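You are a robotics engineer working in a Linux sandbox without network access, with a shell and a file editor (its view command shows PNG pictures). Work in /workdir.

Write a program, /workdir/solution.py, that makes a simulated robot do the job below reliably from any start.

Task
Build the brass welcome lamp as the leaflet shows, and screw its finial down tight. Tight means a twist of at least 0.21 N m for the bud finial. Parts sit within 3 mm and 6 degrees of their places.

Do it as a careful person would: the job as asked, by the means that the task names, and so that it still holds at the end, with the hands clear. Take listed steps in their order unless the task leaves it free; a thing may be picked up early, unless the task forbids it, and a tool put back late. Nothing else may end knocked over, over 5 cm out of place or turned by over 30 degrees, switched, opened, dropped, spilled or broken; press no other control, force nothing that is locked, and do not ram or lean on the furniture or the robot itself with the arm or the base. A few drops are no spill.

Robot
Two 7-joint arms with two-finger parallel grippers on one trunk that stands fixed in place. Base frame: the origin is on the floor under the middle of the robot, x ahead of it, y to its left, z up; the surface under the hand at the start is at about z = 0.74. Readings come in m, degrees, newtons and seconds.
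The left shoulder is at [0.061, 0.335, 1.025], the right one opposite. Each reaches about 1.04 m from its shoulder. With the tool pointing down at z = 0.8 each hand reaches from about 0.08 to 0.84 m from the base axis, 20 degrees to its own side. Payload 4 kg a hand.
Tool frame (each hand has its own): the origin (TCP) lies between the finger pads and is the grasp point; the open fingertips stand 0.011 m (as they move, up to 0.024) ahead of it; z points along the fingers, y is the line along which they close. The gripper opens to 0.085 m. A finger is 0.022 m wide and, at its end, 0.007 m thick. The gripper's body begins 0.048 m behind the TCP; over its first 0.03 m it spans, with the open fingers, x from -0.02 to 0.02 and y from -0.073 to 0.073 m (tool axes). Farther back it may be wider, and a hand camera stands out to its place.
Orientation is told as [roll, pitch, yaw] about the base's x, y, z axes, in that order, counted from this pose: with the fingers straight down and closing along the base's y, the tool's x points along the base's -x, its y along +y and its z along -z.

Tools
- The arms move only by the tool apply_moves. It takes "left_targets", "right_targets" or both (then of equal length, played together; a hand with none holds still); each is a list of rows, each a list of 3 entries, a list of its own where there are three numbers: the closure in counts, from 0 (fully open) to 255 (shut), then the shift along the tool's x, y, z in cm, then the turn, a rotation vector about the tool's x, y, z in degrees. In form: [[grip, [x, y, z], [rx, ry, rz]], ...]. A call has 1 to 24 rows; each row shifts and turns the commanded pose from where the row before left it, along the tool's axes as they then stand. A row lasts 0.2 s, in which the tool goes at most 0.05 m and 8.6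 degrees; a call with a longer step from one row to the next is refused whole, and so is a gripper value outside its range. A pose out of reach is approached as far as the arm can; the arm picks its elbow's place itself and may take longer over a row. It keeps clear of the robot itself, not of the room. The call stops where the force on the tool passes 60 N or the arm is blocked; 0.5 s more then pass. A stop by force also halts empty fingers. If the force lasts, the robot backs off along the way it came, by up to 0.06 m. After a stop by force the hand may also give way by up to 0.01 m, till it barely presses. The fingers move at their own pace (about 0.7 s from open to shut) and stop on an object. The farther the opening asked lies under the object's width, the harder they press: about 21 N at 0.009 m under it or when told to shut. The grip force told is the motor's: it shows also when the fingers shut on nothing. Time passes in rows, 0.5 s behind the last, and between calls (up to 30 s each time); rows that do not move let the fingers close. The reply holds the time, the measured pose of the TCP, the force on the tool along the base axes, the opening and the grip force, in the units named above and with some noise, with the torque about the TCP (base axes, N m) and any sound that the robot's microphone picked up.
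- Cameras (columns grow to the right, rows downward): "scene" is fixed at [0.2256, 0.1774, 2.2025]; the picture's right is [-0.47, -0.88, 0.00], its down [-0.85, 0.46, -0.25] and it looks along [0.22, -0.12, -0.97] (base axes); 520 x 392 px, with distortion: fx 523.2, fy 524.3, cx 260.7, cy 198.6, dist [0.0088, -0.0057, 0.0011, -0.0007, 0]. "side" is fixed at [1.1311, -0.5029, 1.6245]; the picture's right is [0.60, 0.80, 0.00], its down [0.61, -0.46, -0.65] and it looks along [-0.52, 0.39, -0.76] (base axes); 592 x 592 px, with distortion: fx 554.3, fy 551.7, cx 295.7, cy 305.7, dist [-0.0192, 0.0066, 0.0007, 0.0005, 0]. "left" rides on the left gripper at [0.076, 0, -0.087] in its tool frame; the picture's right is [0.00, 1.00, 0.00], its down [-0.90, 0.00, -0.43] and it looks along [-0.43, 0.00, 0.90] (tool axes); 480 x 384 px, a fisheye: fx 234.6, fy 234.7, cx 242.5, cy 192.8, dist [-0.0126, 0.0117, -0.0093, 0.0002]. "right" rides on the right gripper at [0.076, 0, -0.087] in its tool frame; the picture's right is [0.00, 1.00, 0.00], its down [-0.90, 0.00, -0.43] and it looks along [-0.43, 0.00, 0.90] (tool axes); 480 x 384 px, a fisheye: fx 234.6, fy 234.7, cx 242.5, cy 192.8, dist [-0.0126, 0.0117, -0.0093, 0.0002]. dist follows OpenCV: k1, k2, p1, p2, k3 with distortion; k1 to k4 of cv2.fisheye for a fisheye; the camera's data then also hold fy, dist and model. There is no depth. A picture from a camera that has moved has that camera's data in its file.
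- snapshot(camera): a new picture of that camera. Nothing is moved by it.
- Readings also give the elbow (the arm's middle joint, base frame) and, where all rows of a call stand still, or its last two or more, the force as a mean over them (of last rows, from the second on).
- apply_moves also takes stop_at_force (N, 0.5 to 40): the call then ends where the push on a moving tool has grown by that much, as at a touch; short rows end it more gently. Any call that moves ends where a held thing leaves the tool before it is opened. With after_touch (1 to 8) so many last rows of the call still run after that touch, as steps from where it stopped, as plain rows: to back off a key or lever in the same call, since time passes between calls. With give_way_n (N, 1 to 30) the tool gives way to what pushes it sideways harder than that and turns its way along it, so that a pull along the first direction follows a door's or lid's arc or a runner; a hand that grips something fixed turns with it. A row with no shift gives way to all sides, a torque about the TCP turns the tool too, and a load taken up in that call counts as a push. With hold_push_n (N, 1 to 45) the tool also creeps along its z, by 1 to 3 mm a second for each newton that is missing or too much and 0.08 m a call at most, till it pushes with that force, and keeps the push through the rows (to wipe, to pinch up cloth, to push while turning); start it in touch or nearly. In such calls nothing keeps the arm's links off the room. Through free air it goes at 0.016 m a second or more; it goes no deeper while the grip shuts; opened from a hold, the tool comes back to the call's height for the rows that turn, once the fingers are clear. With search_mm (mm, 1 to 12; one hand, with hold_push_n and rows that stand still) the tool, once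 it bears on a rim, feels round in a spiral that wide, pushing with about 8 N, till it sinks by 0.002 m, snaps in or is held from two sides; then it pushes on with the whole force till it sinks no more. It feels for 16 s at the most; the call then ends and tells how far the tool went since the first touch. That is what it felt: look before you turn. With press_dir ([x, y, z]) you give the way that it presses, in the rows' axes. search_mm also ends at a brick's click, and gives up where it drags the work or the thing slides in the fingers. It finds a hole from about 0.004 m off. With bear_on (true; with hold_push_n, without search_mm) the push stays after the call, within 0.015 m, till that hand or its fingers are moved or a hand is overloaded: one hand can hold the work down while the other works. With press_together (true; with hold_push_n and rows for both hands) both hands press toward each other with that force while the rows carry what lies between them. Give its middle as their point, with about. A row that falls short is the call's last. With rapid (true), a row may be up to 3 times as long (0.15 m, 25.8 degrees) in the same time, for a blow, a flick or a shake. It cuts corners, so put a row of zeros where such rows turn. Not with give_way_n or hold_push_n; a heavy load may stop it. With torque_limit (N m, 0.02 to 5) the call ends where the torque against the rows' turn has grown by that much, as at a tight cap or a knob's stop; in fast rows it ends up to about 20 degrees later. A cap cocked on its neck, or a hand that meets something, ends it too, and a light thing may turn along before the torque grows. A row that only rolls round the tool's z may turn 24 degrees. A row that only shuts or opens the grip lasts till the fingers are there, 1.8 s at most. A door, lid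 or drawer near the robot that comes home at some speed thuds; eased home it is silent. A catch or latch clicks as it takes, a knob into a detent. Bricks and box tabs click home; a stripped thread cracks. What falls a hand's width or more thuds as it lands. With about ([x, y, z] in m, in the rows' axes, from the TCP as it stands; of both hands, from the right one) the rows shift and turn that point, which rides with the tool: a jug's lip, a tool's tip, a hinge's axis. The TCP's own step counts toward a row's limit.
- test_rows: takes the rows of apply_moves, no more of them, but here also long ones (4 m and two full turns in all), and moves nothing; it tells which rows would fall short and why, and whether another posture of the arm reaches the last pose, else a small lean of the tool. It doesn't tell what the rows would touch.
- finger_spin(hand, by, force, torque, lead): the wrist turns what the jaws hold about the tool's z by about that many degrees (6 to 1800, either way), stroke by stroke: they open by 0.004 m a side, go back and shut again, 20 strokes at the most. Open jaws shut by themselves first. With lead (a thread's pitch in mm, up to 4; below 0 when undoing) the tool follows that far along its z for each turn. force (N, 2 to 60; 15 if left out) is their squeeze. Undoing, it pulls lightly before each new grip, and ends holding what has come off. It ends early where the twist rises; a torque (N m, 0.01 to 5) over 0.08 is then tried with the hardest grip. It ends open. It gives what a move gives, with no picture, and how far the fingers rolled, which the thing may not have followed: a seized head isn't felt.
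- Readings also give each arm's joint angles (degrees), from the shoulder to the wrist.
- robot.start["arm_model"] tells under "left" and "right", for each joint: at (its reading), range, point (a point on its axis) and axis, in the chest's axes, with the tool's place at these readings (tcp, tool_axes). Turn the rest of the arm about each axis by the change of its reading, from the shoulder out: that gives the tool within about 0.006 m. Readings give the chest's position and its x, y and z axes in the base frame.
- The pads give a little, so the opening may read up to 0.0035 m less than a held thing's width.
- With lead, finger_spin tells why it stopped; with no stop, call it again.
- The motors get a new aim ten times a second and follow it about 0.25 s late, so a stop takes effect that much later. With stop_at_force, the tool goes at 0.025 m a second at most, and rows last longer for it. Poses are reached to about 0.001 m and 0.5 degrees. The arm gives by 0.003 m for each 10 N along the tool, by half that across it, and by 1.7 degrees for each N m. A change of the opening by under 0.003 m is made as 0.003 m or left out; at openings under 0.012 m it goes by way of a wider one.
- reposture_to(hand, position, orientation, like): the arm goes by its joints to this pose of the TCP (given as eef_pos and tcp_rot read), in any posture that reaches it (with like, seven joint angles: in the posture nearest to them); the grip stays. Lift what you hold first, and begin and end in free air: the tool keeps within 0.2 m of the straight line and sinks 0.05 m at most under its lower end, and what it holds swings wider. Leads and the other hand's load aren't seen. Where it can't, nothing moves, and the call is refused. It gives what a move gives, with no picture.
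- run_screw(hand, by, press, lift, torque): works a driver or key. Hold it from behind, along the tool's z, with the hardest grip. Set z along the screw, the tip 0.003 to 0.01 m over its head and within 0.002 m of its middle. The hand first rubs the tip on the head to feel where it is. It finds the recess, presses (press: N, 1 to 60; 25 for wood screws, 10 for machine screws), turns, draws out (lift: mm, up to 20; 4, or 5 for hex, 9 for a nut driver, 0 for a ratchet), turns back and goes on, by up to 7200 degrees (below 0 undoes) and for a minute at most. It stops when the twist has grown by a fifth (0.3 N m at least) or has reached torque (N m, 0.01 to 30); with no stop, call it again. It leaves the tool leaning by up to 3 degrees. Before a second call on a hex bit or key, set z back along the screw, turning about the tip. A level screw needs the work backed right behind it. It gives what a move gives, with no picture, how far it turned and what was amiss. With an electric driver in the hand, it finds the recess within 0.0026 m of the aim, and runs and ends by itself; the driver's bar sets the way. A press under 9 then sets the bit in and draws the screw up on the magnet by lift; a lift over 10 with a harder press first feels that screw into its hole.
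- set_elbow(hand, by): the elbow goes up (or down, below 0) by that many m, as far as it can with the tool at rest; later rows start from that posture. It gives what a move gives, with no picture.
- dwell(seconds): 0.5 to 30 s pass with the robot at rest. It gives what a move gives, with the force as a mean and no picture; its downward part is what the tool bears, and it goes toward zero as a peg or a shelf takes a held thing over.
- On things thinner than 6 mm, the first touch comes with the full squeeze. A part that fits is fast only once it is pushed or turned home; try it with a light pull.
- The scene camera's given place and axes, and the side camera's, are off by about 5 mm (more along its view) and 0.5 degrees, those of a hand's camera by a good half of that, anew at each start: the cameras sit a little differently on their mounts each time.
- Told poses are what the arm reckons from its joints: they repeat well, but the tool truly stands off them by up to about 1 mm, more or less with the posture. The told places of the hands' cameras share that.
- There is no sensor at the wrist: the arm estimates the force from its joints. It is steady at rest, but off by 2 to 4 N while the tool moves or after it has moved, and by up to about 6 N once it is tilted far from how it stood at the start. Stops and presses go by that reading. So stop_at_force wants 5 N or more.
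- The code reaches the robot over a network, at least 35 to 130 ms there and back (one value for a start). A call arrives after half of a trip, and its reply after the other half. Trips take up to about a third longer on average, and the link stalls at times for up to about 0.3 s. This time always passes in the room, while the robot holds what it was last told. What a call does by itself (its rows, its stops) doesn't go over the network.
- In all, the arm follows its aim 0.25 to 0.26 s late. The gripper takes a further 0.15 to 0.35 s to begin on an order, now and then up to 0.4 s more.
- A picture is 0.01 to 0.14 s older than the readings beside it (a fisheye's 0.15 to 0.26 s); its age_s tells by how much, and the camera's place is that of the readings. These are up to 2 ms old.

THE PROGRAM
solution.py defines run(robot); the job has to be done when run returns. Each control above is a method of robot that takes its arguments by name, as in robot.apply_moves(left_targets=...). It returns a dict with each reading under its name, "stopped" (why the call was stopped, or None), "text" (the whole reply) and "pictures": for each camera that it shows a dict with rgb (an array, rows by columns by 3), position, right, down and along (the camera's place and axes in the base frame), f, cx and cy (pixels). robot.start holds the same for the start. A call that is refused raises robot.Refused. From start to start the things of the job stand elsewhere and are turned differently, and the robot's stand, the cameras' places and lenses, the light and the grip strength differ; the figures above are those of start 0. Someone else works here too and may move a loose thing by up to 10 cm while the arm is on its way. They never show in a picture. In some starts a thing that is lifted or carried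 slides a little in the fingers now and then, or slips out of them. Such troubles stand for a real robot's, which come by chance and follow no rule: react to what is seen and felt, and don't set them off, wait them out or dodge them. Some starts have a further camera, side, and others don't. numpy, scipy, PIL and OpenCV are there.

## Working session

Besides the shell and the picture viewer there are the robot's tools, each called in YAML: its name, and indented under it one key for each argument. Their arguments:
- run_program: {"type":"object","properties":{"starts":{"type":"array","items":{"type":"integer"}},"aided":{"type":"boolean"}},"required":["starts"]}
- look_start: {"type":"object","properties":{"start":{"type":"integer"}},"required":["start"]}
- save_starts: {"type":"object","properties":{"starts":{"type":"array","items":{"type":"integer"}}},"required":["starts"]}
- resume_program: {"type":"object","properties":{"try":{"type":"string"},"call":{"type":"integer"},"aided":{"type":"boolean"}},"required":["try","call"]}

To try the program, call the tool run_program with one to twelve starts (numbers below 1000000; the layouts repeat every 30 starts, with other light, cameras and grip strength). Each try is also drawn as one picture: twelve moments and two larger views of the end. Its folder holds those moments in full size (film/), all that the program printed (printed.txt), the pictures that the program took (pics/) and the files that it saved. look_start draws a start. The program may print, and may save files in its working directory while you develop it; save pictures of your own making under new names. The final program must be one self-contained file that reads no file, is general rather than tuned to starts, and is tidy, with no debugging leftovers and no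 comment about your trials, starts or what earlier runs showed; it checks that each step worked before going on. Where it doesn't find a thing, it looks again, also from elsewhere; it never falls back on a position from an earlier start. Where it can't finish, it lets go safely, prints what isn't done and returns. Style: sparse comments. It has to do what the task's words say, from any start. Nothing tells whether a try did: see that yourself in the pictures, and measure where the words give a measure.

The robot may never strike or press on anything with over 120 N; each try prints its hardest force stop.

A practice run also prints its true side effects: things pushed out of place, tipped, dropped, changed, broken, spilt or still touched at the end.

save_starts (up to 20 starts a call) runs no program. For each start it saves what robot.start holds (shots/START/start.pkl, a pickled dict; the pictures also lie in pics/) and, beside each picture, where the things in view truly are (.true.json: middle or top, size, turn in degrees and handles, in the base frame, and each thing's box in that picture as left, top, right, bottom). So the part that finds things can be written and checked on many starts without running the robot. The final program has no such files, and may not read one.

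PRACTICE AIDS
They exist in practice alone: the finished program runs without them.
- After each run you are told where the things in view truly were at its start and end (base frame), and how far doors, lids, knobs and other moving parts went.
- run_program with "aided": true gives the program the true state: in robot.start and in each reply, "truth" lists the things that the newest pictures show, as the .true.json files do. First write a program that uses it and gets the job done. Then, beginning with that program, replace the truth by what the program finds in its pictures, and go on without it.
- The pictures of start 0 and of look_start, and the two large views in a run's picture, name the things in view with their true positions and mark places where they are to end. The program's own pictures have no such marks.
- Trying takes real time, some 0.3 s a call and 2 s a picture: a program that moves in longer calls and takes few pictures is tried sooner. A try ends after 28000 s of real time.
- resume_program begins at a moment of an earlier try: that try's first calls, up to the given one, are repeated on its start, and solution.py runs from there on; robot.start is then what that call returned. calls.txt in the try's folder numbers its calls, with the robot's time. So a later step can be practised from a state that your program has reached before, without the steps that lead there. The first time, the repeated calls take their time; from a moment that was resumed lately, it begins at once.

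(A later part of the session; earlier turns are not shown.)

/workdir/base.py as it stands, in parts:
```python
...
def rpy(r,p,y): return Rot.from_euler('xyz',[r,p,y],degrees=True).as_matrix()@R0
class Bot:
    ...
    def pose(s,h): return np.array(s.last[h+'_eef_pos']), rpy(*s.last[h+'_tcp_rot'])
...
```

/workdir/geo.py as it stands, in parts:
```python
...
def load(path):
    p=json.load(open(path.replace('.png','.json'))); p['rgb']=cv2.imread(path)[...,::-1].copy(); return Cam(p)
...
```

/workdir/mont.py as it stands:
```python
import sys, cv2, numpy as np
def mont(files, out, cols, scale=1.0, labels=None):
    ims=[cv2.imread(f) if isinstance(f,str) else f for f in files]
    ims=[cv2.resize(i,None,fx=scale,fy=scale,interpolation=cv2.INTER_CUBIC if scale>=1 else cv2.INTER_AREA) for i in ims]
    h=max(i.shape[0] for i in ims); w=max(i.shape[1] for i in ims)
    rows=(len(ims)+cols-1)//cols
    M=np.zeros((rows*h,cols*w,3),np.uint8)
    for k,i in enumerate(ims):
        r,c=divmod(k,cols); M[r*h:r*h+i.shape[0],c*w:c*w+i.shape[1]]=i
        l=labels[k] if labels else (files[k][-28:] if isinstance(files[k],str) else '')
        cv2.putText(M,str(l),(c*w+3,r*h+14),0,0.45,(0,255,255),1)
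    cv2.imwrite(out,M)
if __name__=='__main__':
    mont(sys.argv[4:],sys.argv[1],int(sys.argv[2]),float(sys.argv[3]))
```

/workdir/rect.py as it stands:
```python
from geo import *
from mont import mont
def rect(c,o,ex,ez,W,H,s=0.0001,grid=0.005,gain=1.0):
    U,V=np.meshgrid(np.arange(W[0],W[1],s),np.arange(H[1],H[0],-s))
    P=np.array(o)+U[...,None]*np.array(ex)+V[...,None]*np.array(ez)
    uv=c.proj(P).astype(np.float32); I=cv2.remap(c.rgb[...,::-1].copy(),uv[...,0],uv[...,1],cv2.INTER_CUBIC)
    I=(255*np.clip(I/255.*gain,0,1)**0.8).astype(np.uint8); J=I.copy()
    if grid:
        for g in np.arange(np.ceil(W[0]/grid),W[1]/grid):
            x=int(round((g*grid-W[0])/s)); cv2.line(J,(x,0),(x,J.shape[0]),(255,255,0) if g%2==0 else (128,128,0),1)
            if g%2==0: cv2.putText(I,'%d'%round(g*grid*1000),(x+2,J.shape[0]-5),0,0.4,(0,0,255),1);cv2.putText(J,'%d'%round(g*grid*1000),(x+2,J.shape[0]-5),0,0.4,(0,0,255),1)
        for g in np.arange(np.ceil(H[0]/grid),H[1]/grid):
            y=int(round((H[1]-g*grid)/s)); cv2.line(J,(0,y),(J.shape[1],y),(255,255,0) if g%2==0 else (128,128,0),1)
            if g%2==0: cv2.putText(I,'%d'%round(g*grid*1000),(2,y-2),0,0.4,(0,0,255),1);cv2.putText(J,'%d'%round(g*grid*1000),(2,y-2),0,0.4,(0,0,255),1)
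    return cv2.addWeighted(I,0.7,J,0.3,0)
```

run_program:
  starts: [4]

```text
start 4: the program ran to its end; ended at 251 s after 193 calls; force stops 0; side effects: none; picture: runs/008_start4/film.png
truly, at the start (base frame, m): lamp foot middle [0.514, 0.159, 0.858], turned 180.0 degrees; bell sleeve middle [0.372, 0.193, 0.758], turned -56.0 degrees; large drip dish middle [0.555, 0.37, 0.749], turned -87.0 degrees; ball sleeve middle [0.692, 0.166, 0.76], turned -28.0 degrees; arm hub middle [0.391, 0.593, 0.752], turned 152.0 degrees; lamp arm middle [0.326, -0.118, 0.75], turned -176.0 degrees; oil cup middle [0.602, 0.007, 0.753], turned -86.0 degrees; lamp arm middle [0.44, 0.028, 0.75], turned -33.0 degrees; oil cup middle [0.633, -0.338, 0.753], turned -127.0 degrees; lamp arm middle [0.358, 0.062, 0.75], turned -86.0 degrees; oil cup middle [0.631, -0.206, 0.753], turned -91.0 degrees; lamp arm middle [0.427, -0.352, 0.75], turned -159.0 degrees; oil cup middle [0.749, -0.146, 0.753], turned 92.0 degrees; lamp arm middle [0.334, -0.041, 0.75], turned 52.0 degrees; oil cup middle [0.529, -0.229, 0.753], turned 9.0 degrees; lamp arm middle [0.335, -0.222, 0.75], turned 83.0 degrees
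truly, at the end (base frame, m): lamp foot middle [0.514, 0.159, 0.858], turned 180.0 degrees; bell sleeve middle [0.372, 0.193, 0.758], turned -56.0 degrees; large drip dish middle [0.555, 0.37, 0.749], turned -87.0 degrees; ball sleeve middle [0.692, 0.166, 0.76], turned -28.0 degrees; arm hub middle [0.391, 0.593, 0.752], turned 152.0 degrees; lamp arm middle [0.326, -0.118, 0.75], turned -176.0 degrees; oil cup middle [0.601, 0.006, 0.753], turned -92.0 degrees; lamp arm middle [0.44, 0.028, 0.75], turned -33.0 degrees; oil cup middle [0.633, -0.338, 0.753], turned -127.0 degrees; lamp arm middle [0.358, 0.062, 0.75], turned -86.0 degrees; oil cup middle [0.631, -0.206, 0.753], turned -91.0 degrees; lamp arm middle [0.427, -0.352, 0.75], turned -159.0 degrees; oil cup middle [0.749, -0.146, 0.753], turned 92.0 degrees; lamp arm middle [0.334, -0.041, 0.75], turned 52.0 degrees; oil cup middle [0.529, -0.229, 0.753], turned 9.0 degrees; lamp arm middle [0.335, -0.222, 0.75], turned 83.0 degrees
 0.2597, 0.8997] [0.1, 0.4, 0.2] F [-0.4, 0.1, 0.4] M [0.14, 0.12, 0.29] w 0.0847 0.1 None [] 0.47
mv left 1 t 223.2 [0.4494, 0.26, 0.9] [0.1, 0.3, 0.3] F [-0.4, 0.1, 0.6] M [0.13, 0.13, 0.28] w 0.0847 0.1 None [] 0.25
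snap left 0.57
mv left 4 t 225.8 [0.471, 0.2696, 0.8099] [-0.3, -30.2, 0.2] F [-1.7, 0.2, 2.0] M [0.18, -0.08, 0.33] w 0.0847 0.1 None [] 0.69
mv left 1 t 226.7 [0.4708, 0.2697, 0.8099] [-0.2, -30.2, 0.1] F [-1.7, 0.1, 2.0] M [0.19, -0.08, 0.33] w 0.0847 0.1 None [] 0.43
snap left 0.55
mv left 4 t 229.7 [0.4694, 0.2693, 0.8999] [0.0, -0.2, -0.3] F [-0.8, 0.3, 0.4] M [0.2, 0.0, 0.13] w 0.0847 0.0 None [] 0.73
mv left 4 t 231.8 [0.5797, 0.3702, 0.8311] [0.1, 0.1, 0.1] F [-0.8, -0.3, -0.5] M [0.24, 0.08, 0.07] w 0.0847 0.0 None [] 0.63
mv left 1 t 233.4 [0.5797, 0.3705, 0.8311] [0.1, 0.1, 0.1] F [-1.0, -0.7, -0.7] M [0.28, 0.06, 0.07] w 0.0847 0.0 None [] 0.47
snap left 0.56
mv left 2 t 234.6 [0.6305, 0.3697, 0.789] [0.1, 0.3, 0.1] F [-1.6, -0.4, 1.0] M [0.21, -0.12, 0.25] w 0.0847 0.1 None [] 0.34
mv left 1 t 235.5 [0.6297, 0.3702, 0.7892] [0.1, 0.1, 0.1] F [-1.5, 0.0, 0.5] M [0.16, -0.07, 0.26] w 0.0847 0.0 None [] 0.26
snap left 0.55
mv left 1 t 237.2 [0.6306, 0.3703, 0.8295] [0.1, 0.1, 0.1] F [0.2, -0.5, 1.2] M [0.19, 0.24, 0.06] w 0.0847 0.2 None [] 0.45
mv left 7 t 239.3 [0.4193, 0.594, 0.8286] [-0.4, -0.3, -0.1] F [0.2, -1.1, 0.7] M [0.47, 0.14, 0.04] w 0.0847 0.2 None [] 0.67
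mv left 1 t 240.9 [0.4201, 0.5933, 0.8296] [-0.3, -0.1, 0.0] F [-0.7, -0.4, 0.4] M [0.32, -0.03, 0.0] w 0.0847 0.0 None [] 0.65
snap left 0.61
mv left 2 t 242.2 [0.4673, 0.5927, 0.7697] [0.0, 0.0, 0.0] F [-0.9, -1.0, 0.9] M [0.28, -0.01, -0.07] w 0.0847 0.1 None [] 0.44
mv left 1 t 243.1 [0.467, 0.5931, 0.7702] [0.0, -0.1, 0.0] F [-1.1, -0.7, 0.7] M [0.24, -0.04, -0.07] w 0.0847 0.0 None [] 0.29
snap left 0.5
mv left 2 t 244.4 [0.4676, 0.5933, 0.8495] [0.1, -0.1, 0.0] F [-2.4, 0.0, 0.6] M [0.17, -0.09, 0.1] w 0.0847 0.1 None [] 0.37
mv left 7 t 247.6 [0.7148, 0.5352, 0.8306] [0.0, 0.0, -0.1] F [-2.1, -0.8, 1.4] M [0.31, -0.05, 0.08] w 0.0847 0.0 None [] 0.92
mv left 1 t 248.5 [0.7148, 0.5352, 0.8309] [0.0, -0.1, -0.1] F [-2.2, -0.9, 1.3] M [0.33, -0.05, 0.08] w 0.0847 0.0 None [] 0.25
snap left 0.52
mv left 2 t 249.5 [0.7167, 0.5348, 0.8284] [0.0, -0.1, -0.1] F [-1.2, -0.1, 1.6] M [0.3, 0.17, 0.14] w 0.0847 0.1 None [] 0.34
mv left 1 t 250.3 [0.7167, 0.5349, 0.8288] [0.0, -0.1, -0.1] F [-1.3, -0.1, 1.7] M [0.29, 0.17, 0.14] w 0.0847 0.0 None [] 0.27
snap left 0.49
```

```bash
cd /workdir; grep -n "stopped\|PART" runs/008_start4/printed.txt | cut -c1-260; grep -B1 "snap left" runs/008_start4/printed.txt | grep mv | cut -c1-150 | head -6; python3 mont.py v/a.png 5 0.8 $(ls runs/008_start4/pics/*right.png | tail -n +2 | head -30);  python3 mont.py v/b.png 5 0.8 $(ls runs/008_start4/pics/*left.png | tail -n +2 | head -30)
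```

```text
44:PART arm tcp over table 0.03500000000000003
89:PART cup tcp over table 0.03700000000000003
134:PART finial tcp over table 0.029000000000000026
mv left 1 t 48.6 [0.4413, 0.0279, 0.8307] [0.0, 0.3, 147.0] F [-2.2, -1.9, 0.1] M [0.42, -0.3, 0.14] w 0.0853 0.0 None [] 0.25
mv left 1 t 52.7 [0.4394, 0.0276, 0.775] [0.0, 0.1, 147.0] F [-2.4, -2.6, 0.2] M [0.53, -0.28, 0.11] w 0.0067 44.1 None [] 0.45
mv left 1 t 104.8 [0.6023, 0.006, 0.8302] [0.2, 0.4, 90.2] F [-1.4, -0.3, 0.1] M [0.18, -0.11, 0.01] w 0.0847 0.0 None [] 0.22
mv left 1 t 108.7 [0.6017, 0.007, 0.7771] [-0.2, -0.3, 89.7] F [-0.6, -0.2, 1.1] M [0.26, 0.14, 0.09] w 0.0371 43.9 None [] 0.46
mv left 1 t 161.6 [0.4993, 0.4825, 0.8306] [-0.1, 0.0, -168.0] F [0.3, -0.4, 0.1] M [0.24, 0.16, 0.04] w 0.0853 0.1 None [] 0.37
mv left 1 t 166.1 [0.4981, 0.4823, 0.7688] [-0.1, -0.1, -167.9] F [-1.3, 0.4, 1.6] M [0.24, 0.05, 0.03] w 0.0 24.4 None [] 0.45
```

View /workdir/v/a.png

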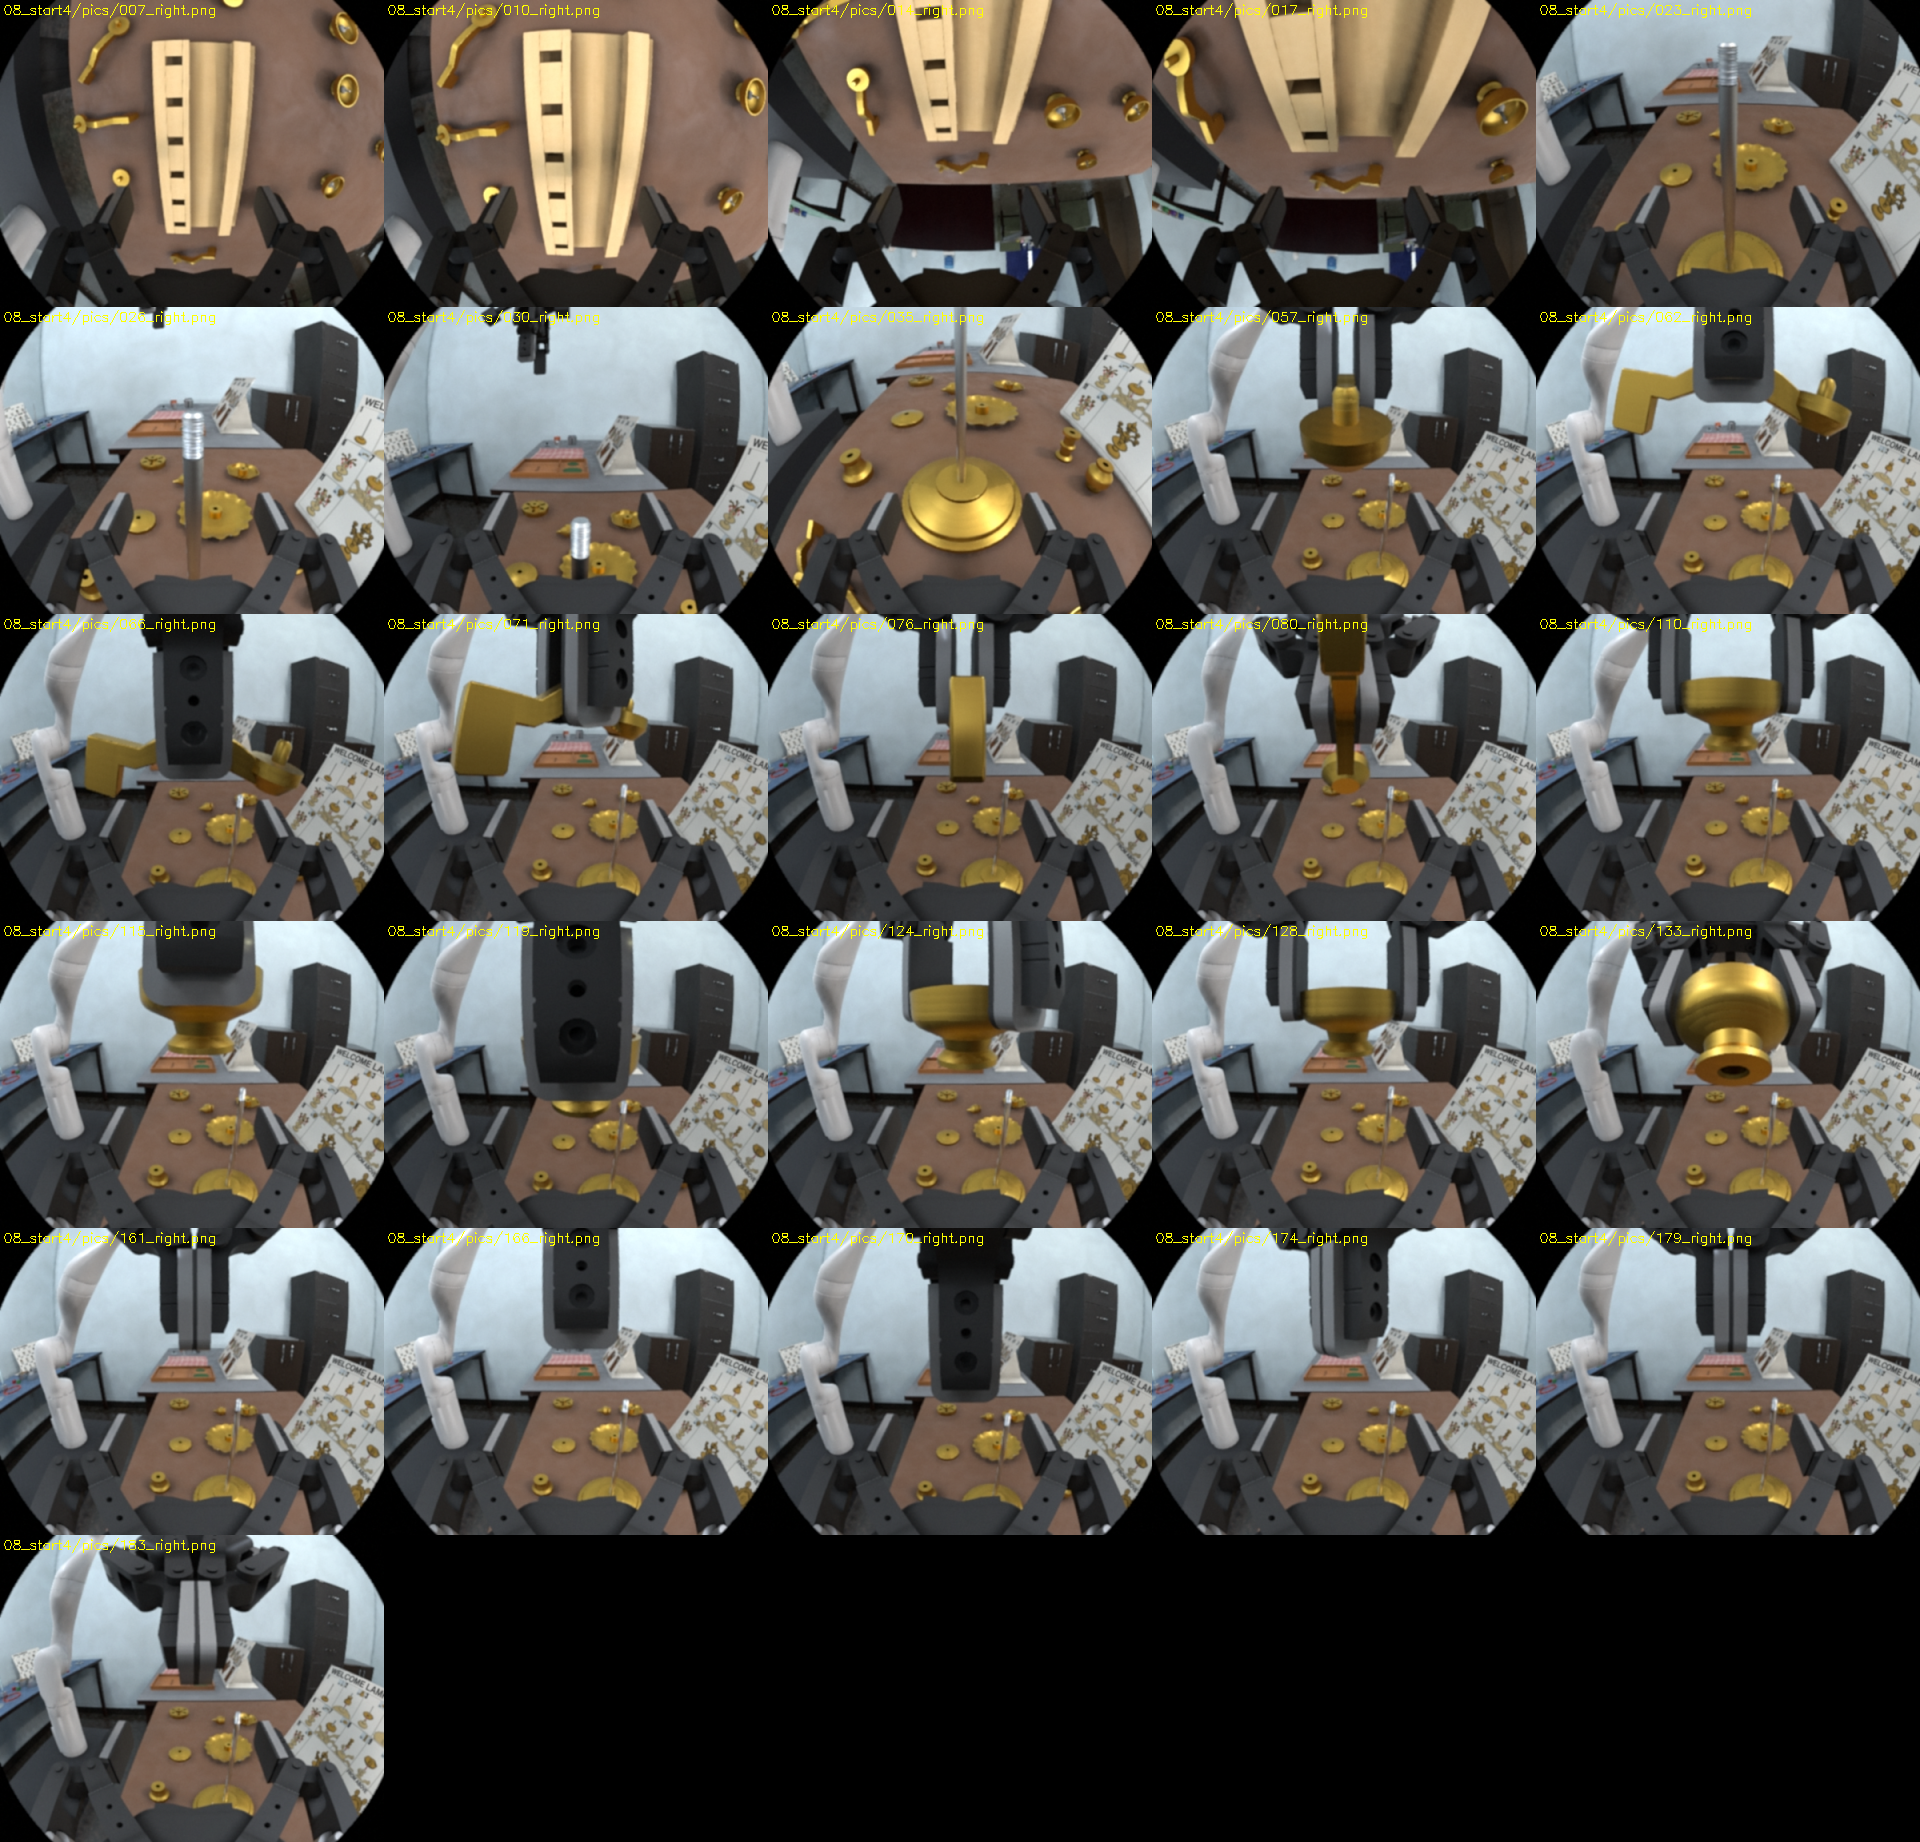

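View /workdir/v/b.png

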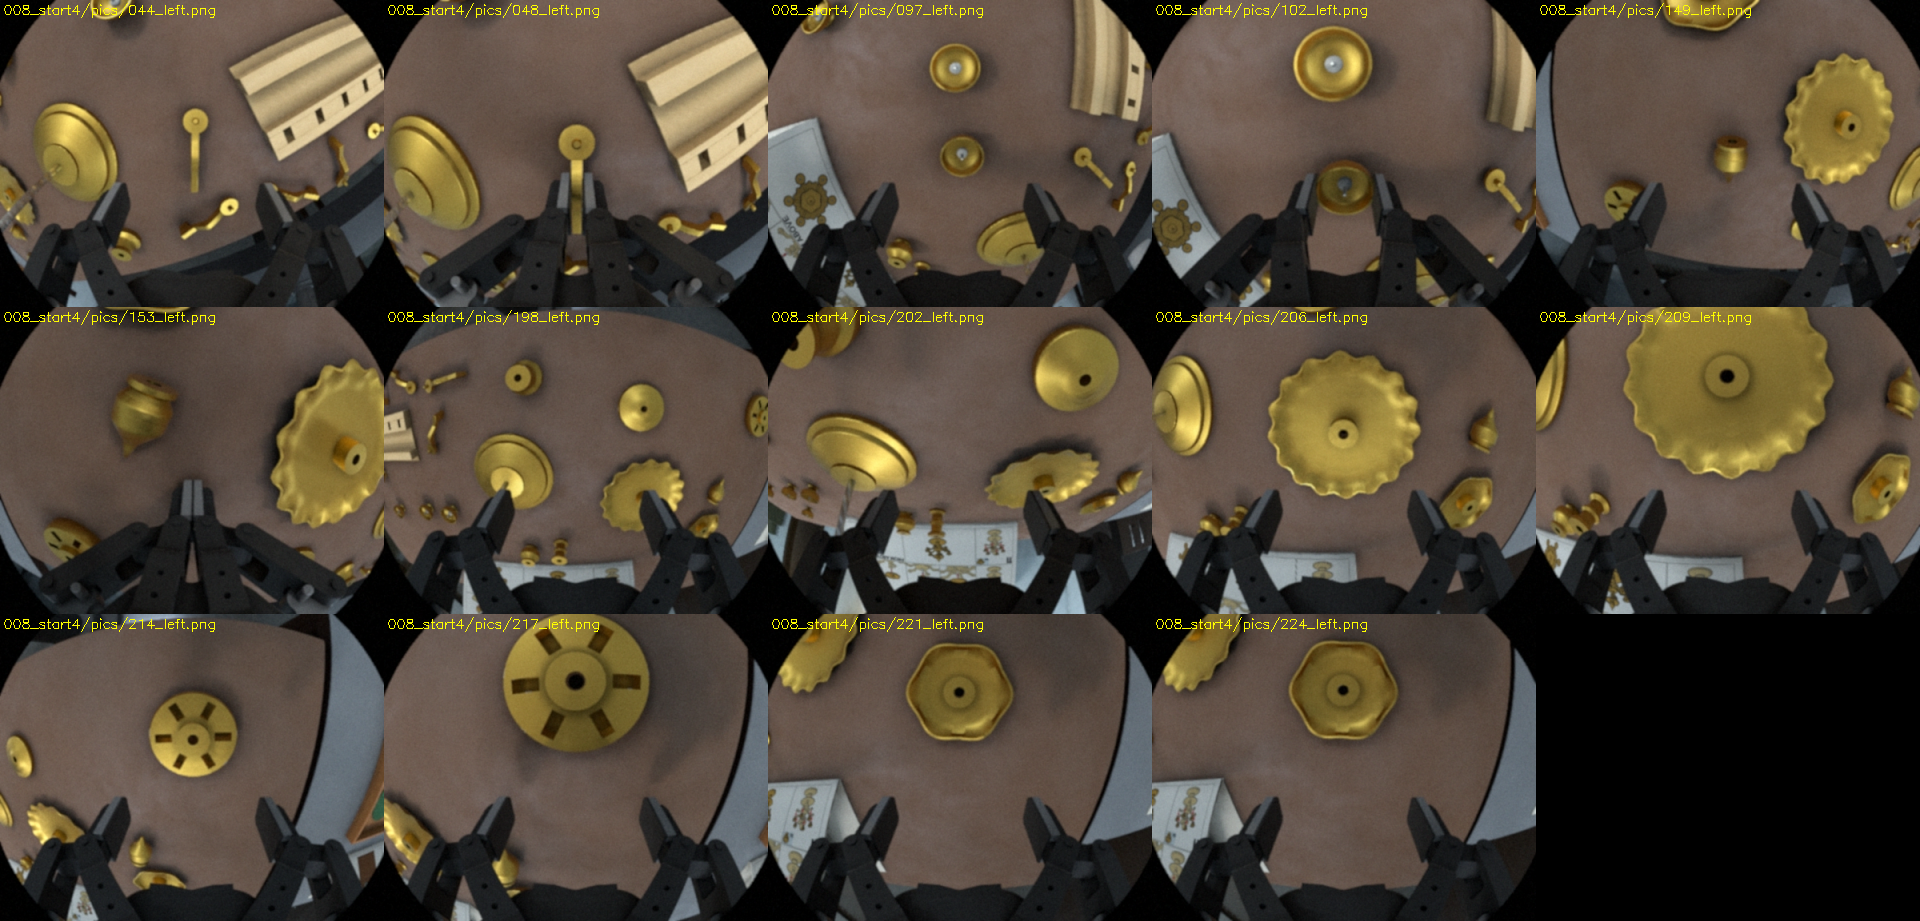

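```bash
cd /workdir; python3 -c "
from rect import *
d='runs/008_start4/pics/'
ims=[];lab=[]
for f,n,t in (('062','arm',.035),('066','arm',.035),('110','cup',.037),('057','arm',.035)):
    c=load(d+f+'_right.png'); print(n,c.p)
    ims.append(rect(c,(0.45,0.0,1.1-t),(1,0,0),(0,0,1),(-0.048,0.048),(-0.008,0.042),0.0001,0.005,1.1)); lab.append(n)
for f in ('023','026'):
    c=load(d+f+'_right.png');print(c.p)
    ims.append(rect(c,(0.514,0.159,0.976),(1,0,0),(0,0,1),(-0.024,0.024),(-0.02,0.005),0.00005,0.001,1.0)); lab.append('rod')
mont(ims,'v/a.png',2,1,lab)
ims=[]
ims.append(rect(load(d+'217_left.png'),(0.391,0.593,0.758),(0,1,0),(-1,0,0),(-0.048,0.048),(-0.048,0.048),0.0001,0.005,1.3))
ims.append(rect(load(d+'153_left.png'),(0.542,0.513,0.755),(0,1,0),(-1,0,0),(-0.048,0.048),(-0.048,0.048),0.0001,0.005,1.3))
ims.append(rect(load(d+'224_left.png'),(0.665,0.53,0.757),(0,1,0),(-1,0,0),(-0.048,0.048),(-0.048,0.048),0.0001,0.005,1.3))
ims.append(rect(load(d+'206_left.png'),(0.555,0.37,0.753),(0,1,0),(-1,0,0),(-0.096,0.096),(-0.096,0.096),0.0002,0.005,1.3))
mont(ims,'v/b.png',2,1,lab)
"
```

```text
arm [ 0.4495 -0.0599  1.0753]
arm [ 0.4504 -0.0605  1.0956]
cup [ 0.4502 -0.0743  1.079 ]
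arm [ 0.451  -0.0741  1.0811]
[0.5146 0.0845 0.9752]
[0.5143 0.0941 0.9853]
```

View /workdir/v/a.png

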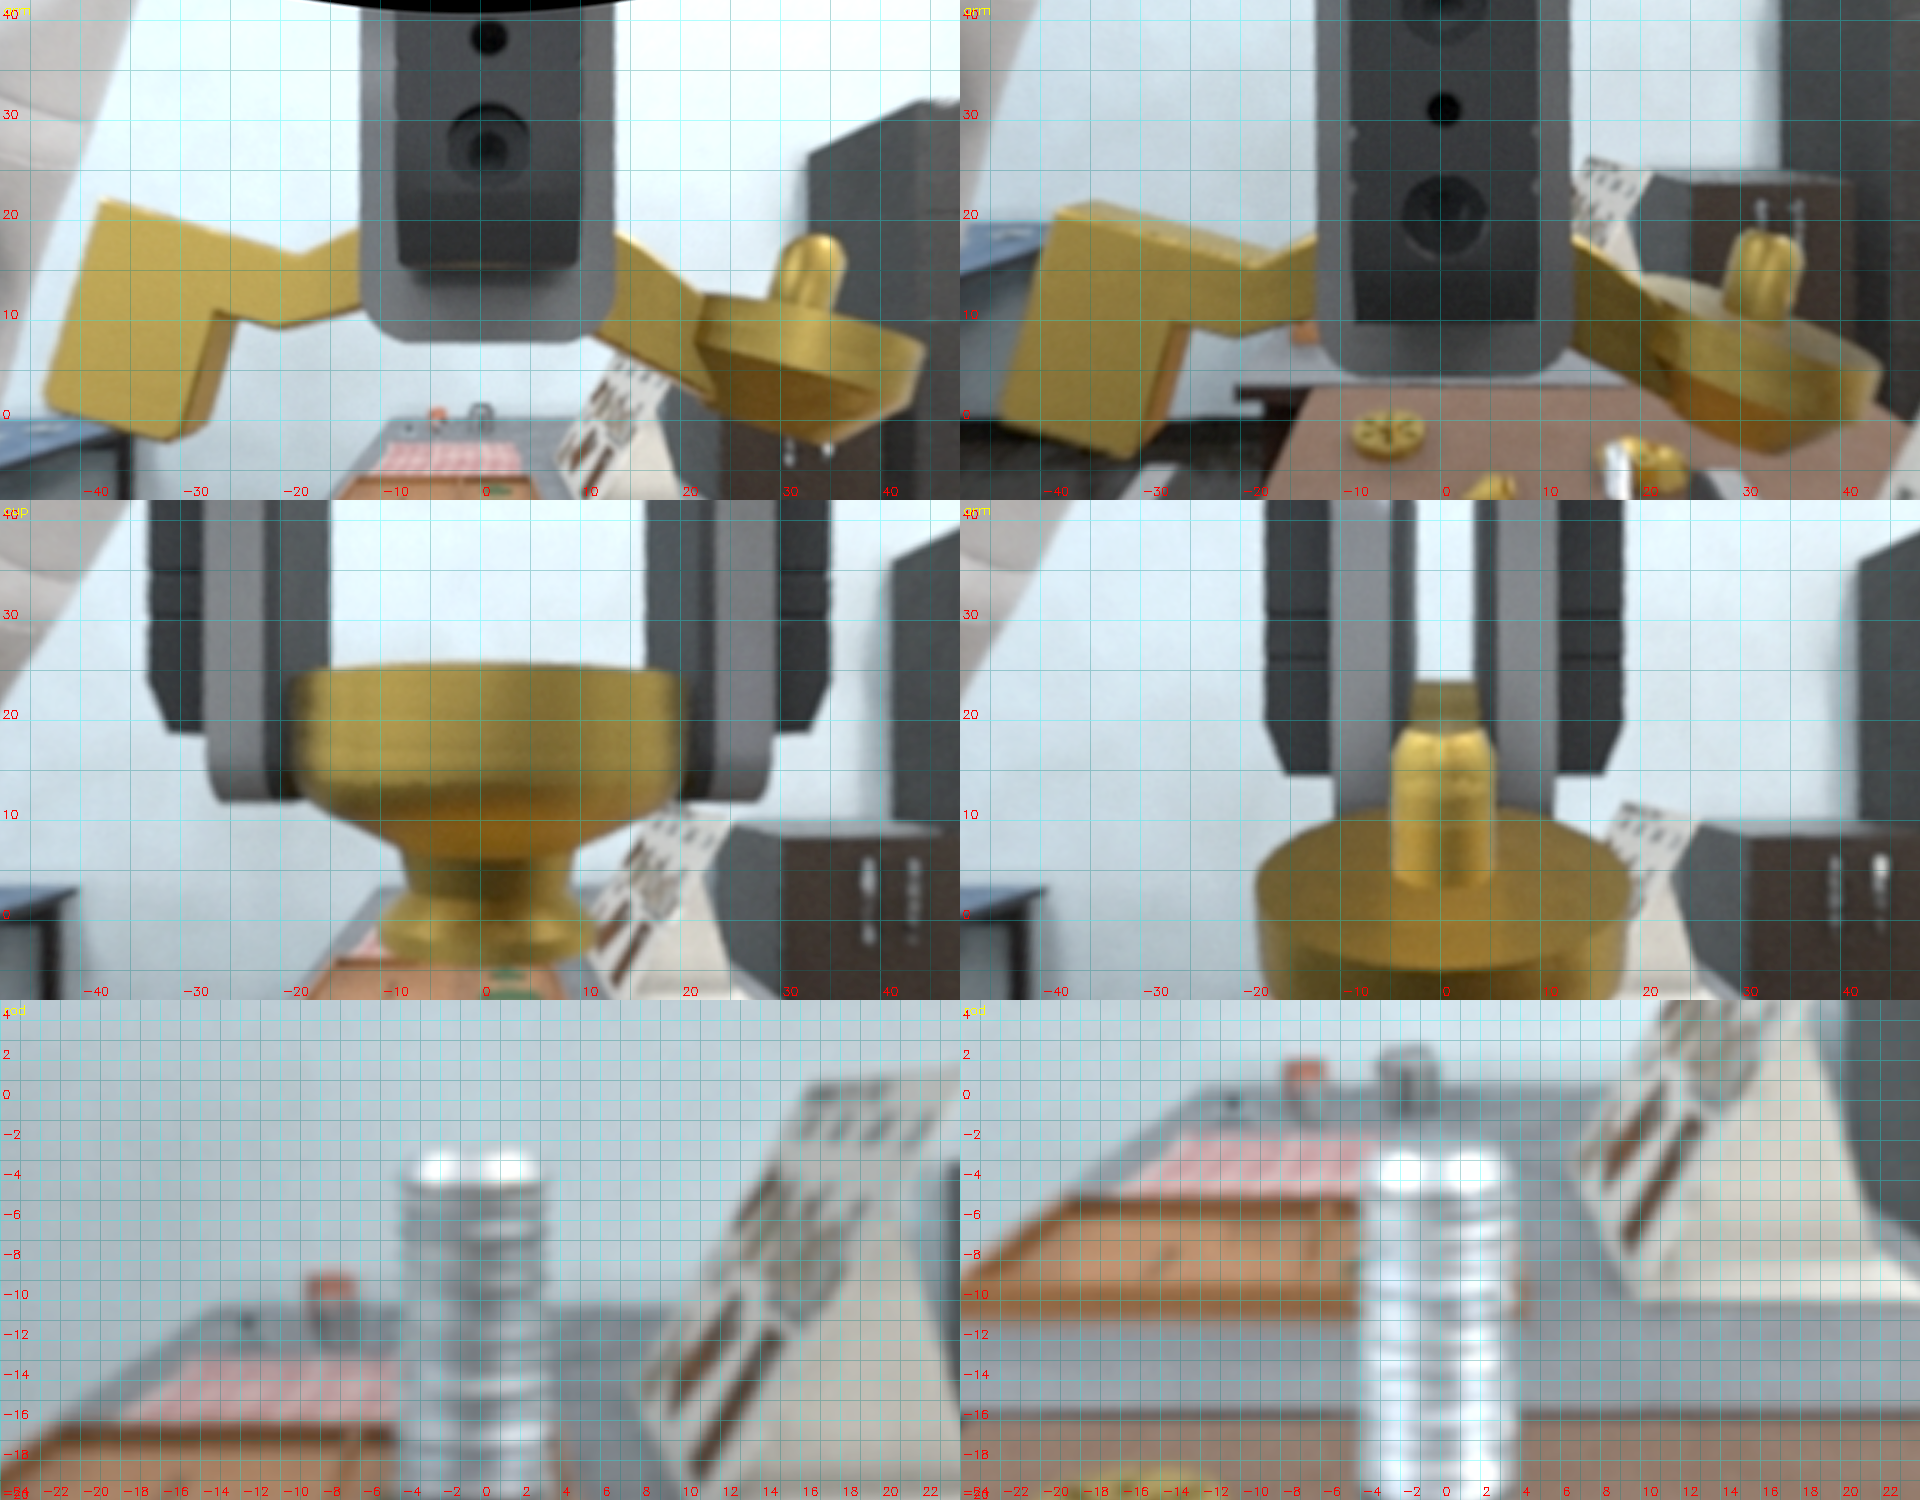

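View /workdir/v/b.png

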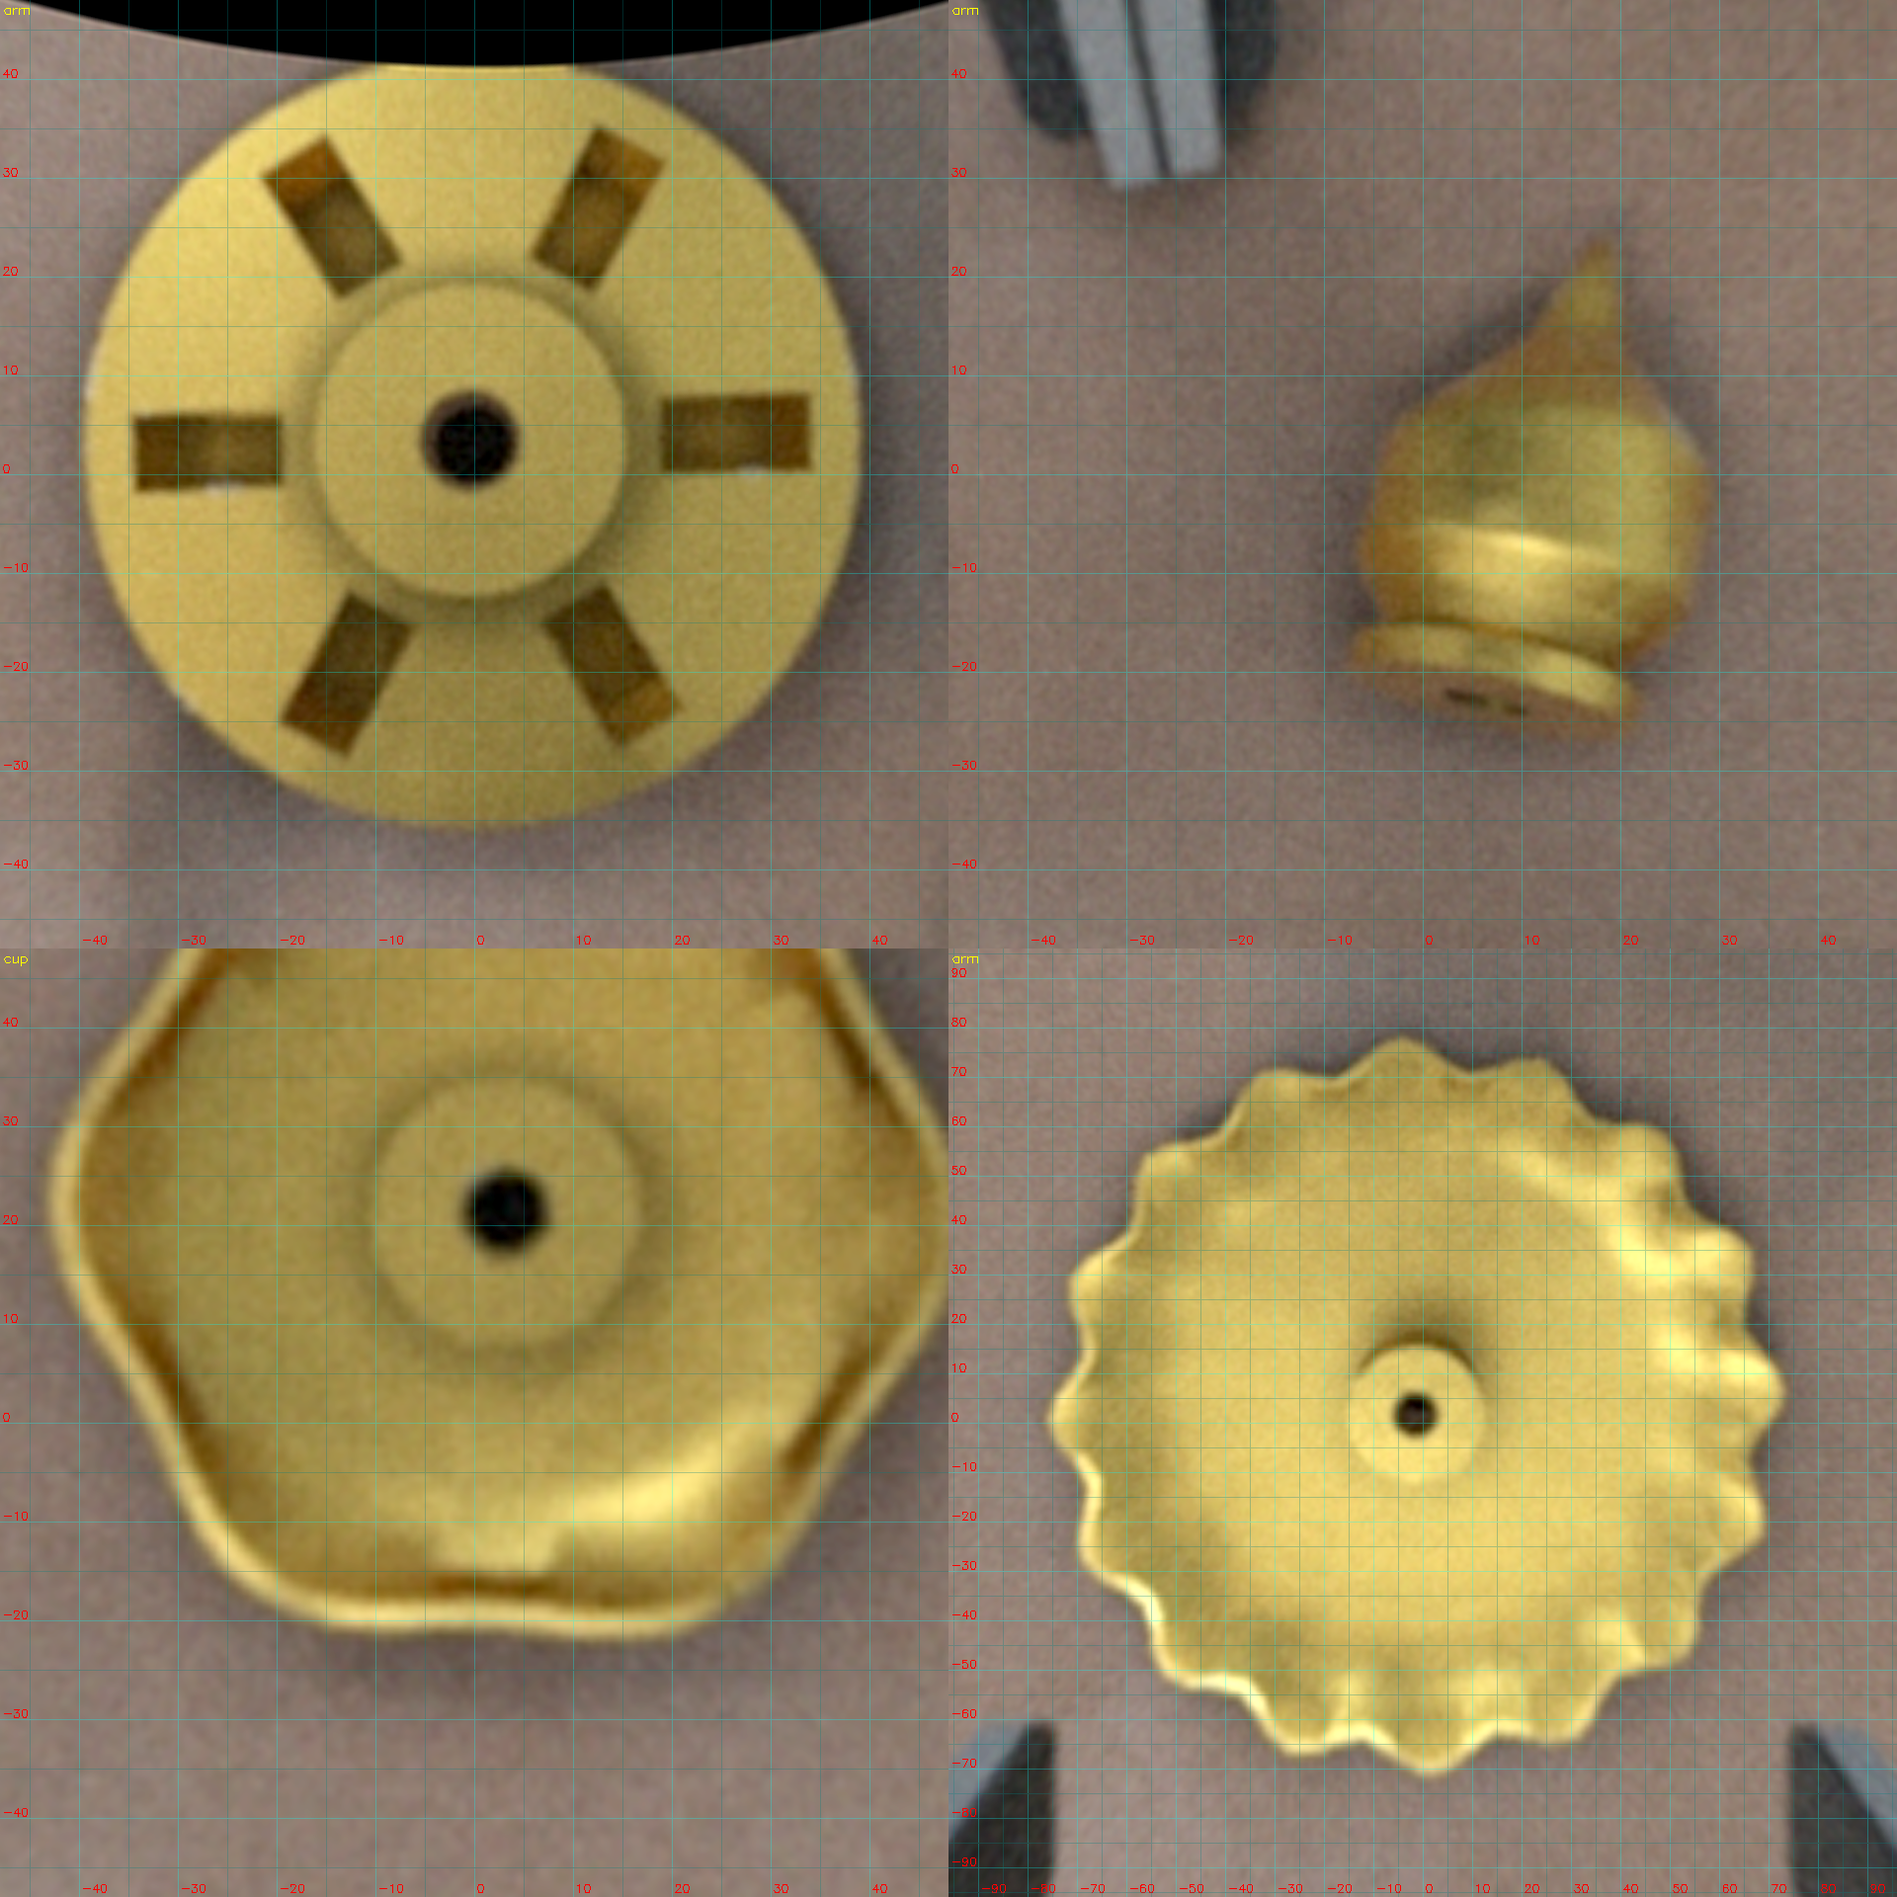

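```bash
cd /workdir
cat > ex1.py <<'E'
def run(robot):
    b=Bot(robot)
    h='left'
    cp,cR=b.pose(h)
    def go(p,R,step=0.045,still=0,**k):
        nonlocal cp,cR
        rows=b.rows(h,p,R,step,8.0,start=(cp,cR))+[[b.grip[h],[0,0,0],[0,0,0]]]*still
        b.last=robot.apply_moves(left_targets=rows,**k)
        cp,cR=np.array(p,float),R
        mp,mR=b.pose(h)
        print('t',b.last['time'],'cmd',cp.round(4),'err',((mp-cp)*1000).round(1),np.degrees(Rot.from_matrix(mR@cR.T).as_rotvec()).round(2),'F',b.last['left_ft_force'],b.last['left_joint angles'],b.last['stopped'])
        if b.last['stopped']: cp,cR=mp,mR; print([l for l in b.last['text'].split('\n') if 'right' not in l])
    b.go('right',[0.4,-0.5,1.1],rpy(0,0,0))
    R=rpy(0,0,90); p=np.array([0.45,0.22,0.9])
    go(p,R); go(p,R); go(p,R,still=3); go(p,R,still=10)
    for d in ([0.3,0,0],[0.3,0,0],[0.3,0,0],[-0.3,0,0],[-0.3,0,0],[-0.3,0,0],[0,0.5,0],[0,0.5,0],[0,-0.5,0],[0,-0.5,0],[0,0,-10],[0,0,-10],[0,0,10],[20,0,0],[-20,0,0],[0,20,0],[0,-20,0]):
        p=p+np.array(d)/1000; go(p,R,still=1)
    R=rpy(0,-35,45); go(p,R,still=2)
    for i in range(3):
        go(p+[0,0,0.1],R,still=2); go(p+[0,0,0.09],R,step=0.002,stop_at_force=5);go(p+[0,0,0.05],R,step=0.005,stop_at_force=5); go(p,R,step=0.005,stop_at_force=5)
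    R=rpy(0,0,90); b.grip[h]=255; go(p,R,still=2)
    for st in (0.005,0.002,0.001,0.0005):
        p[2]=0.769; go(p,R,still=2)
        go(p-[0,0,0.010],R,step=st,stop_at_force=5); go(cp,cR)
    p[2]=0.769; go(p,R,still=2)
    for i in range(10):
        p[2]-=0.001; go(p,R,still=1)
    p[2]=0.8; go(p,R)
    print(b.last.keys())
E
cat base.py ex1.py > solution.py
```

```text
(no output)
```

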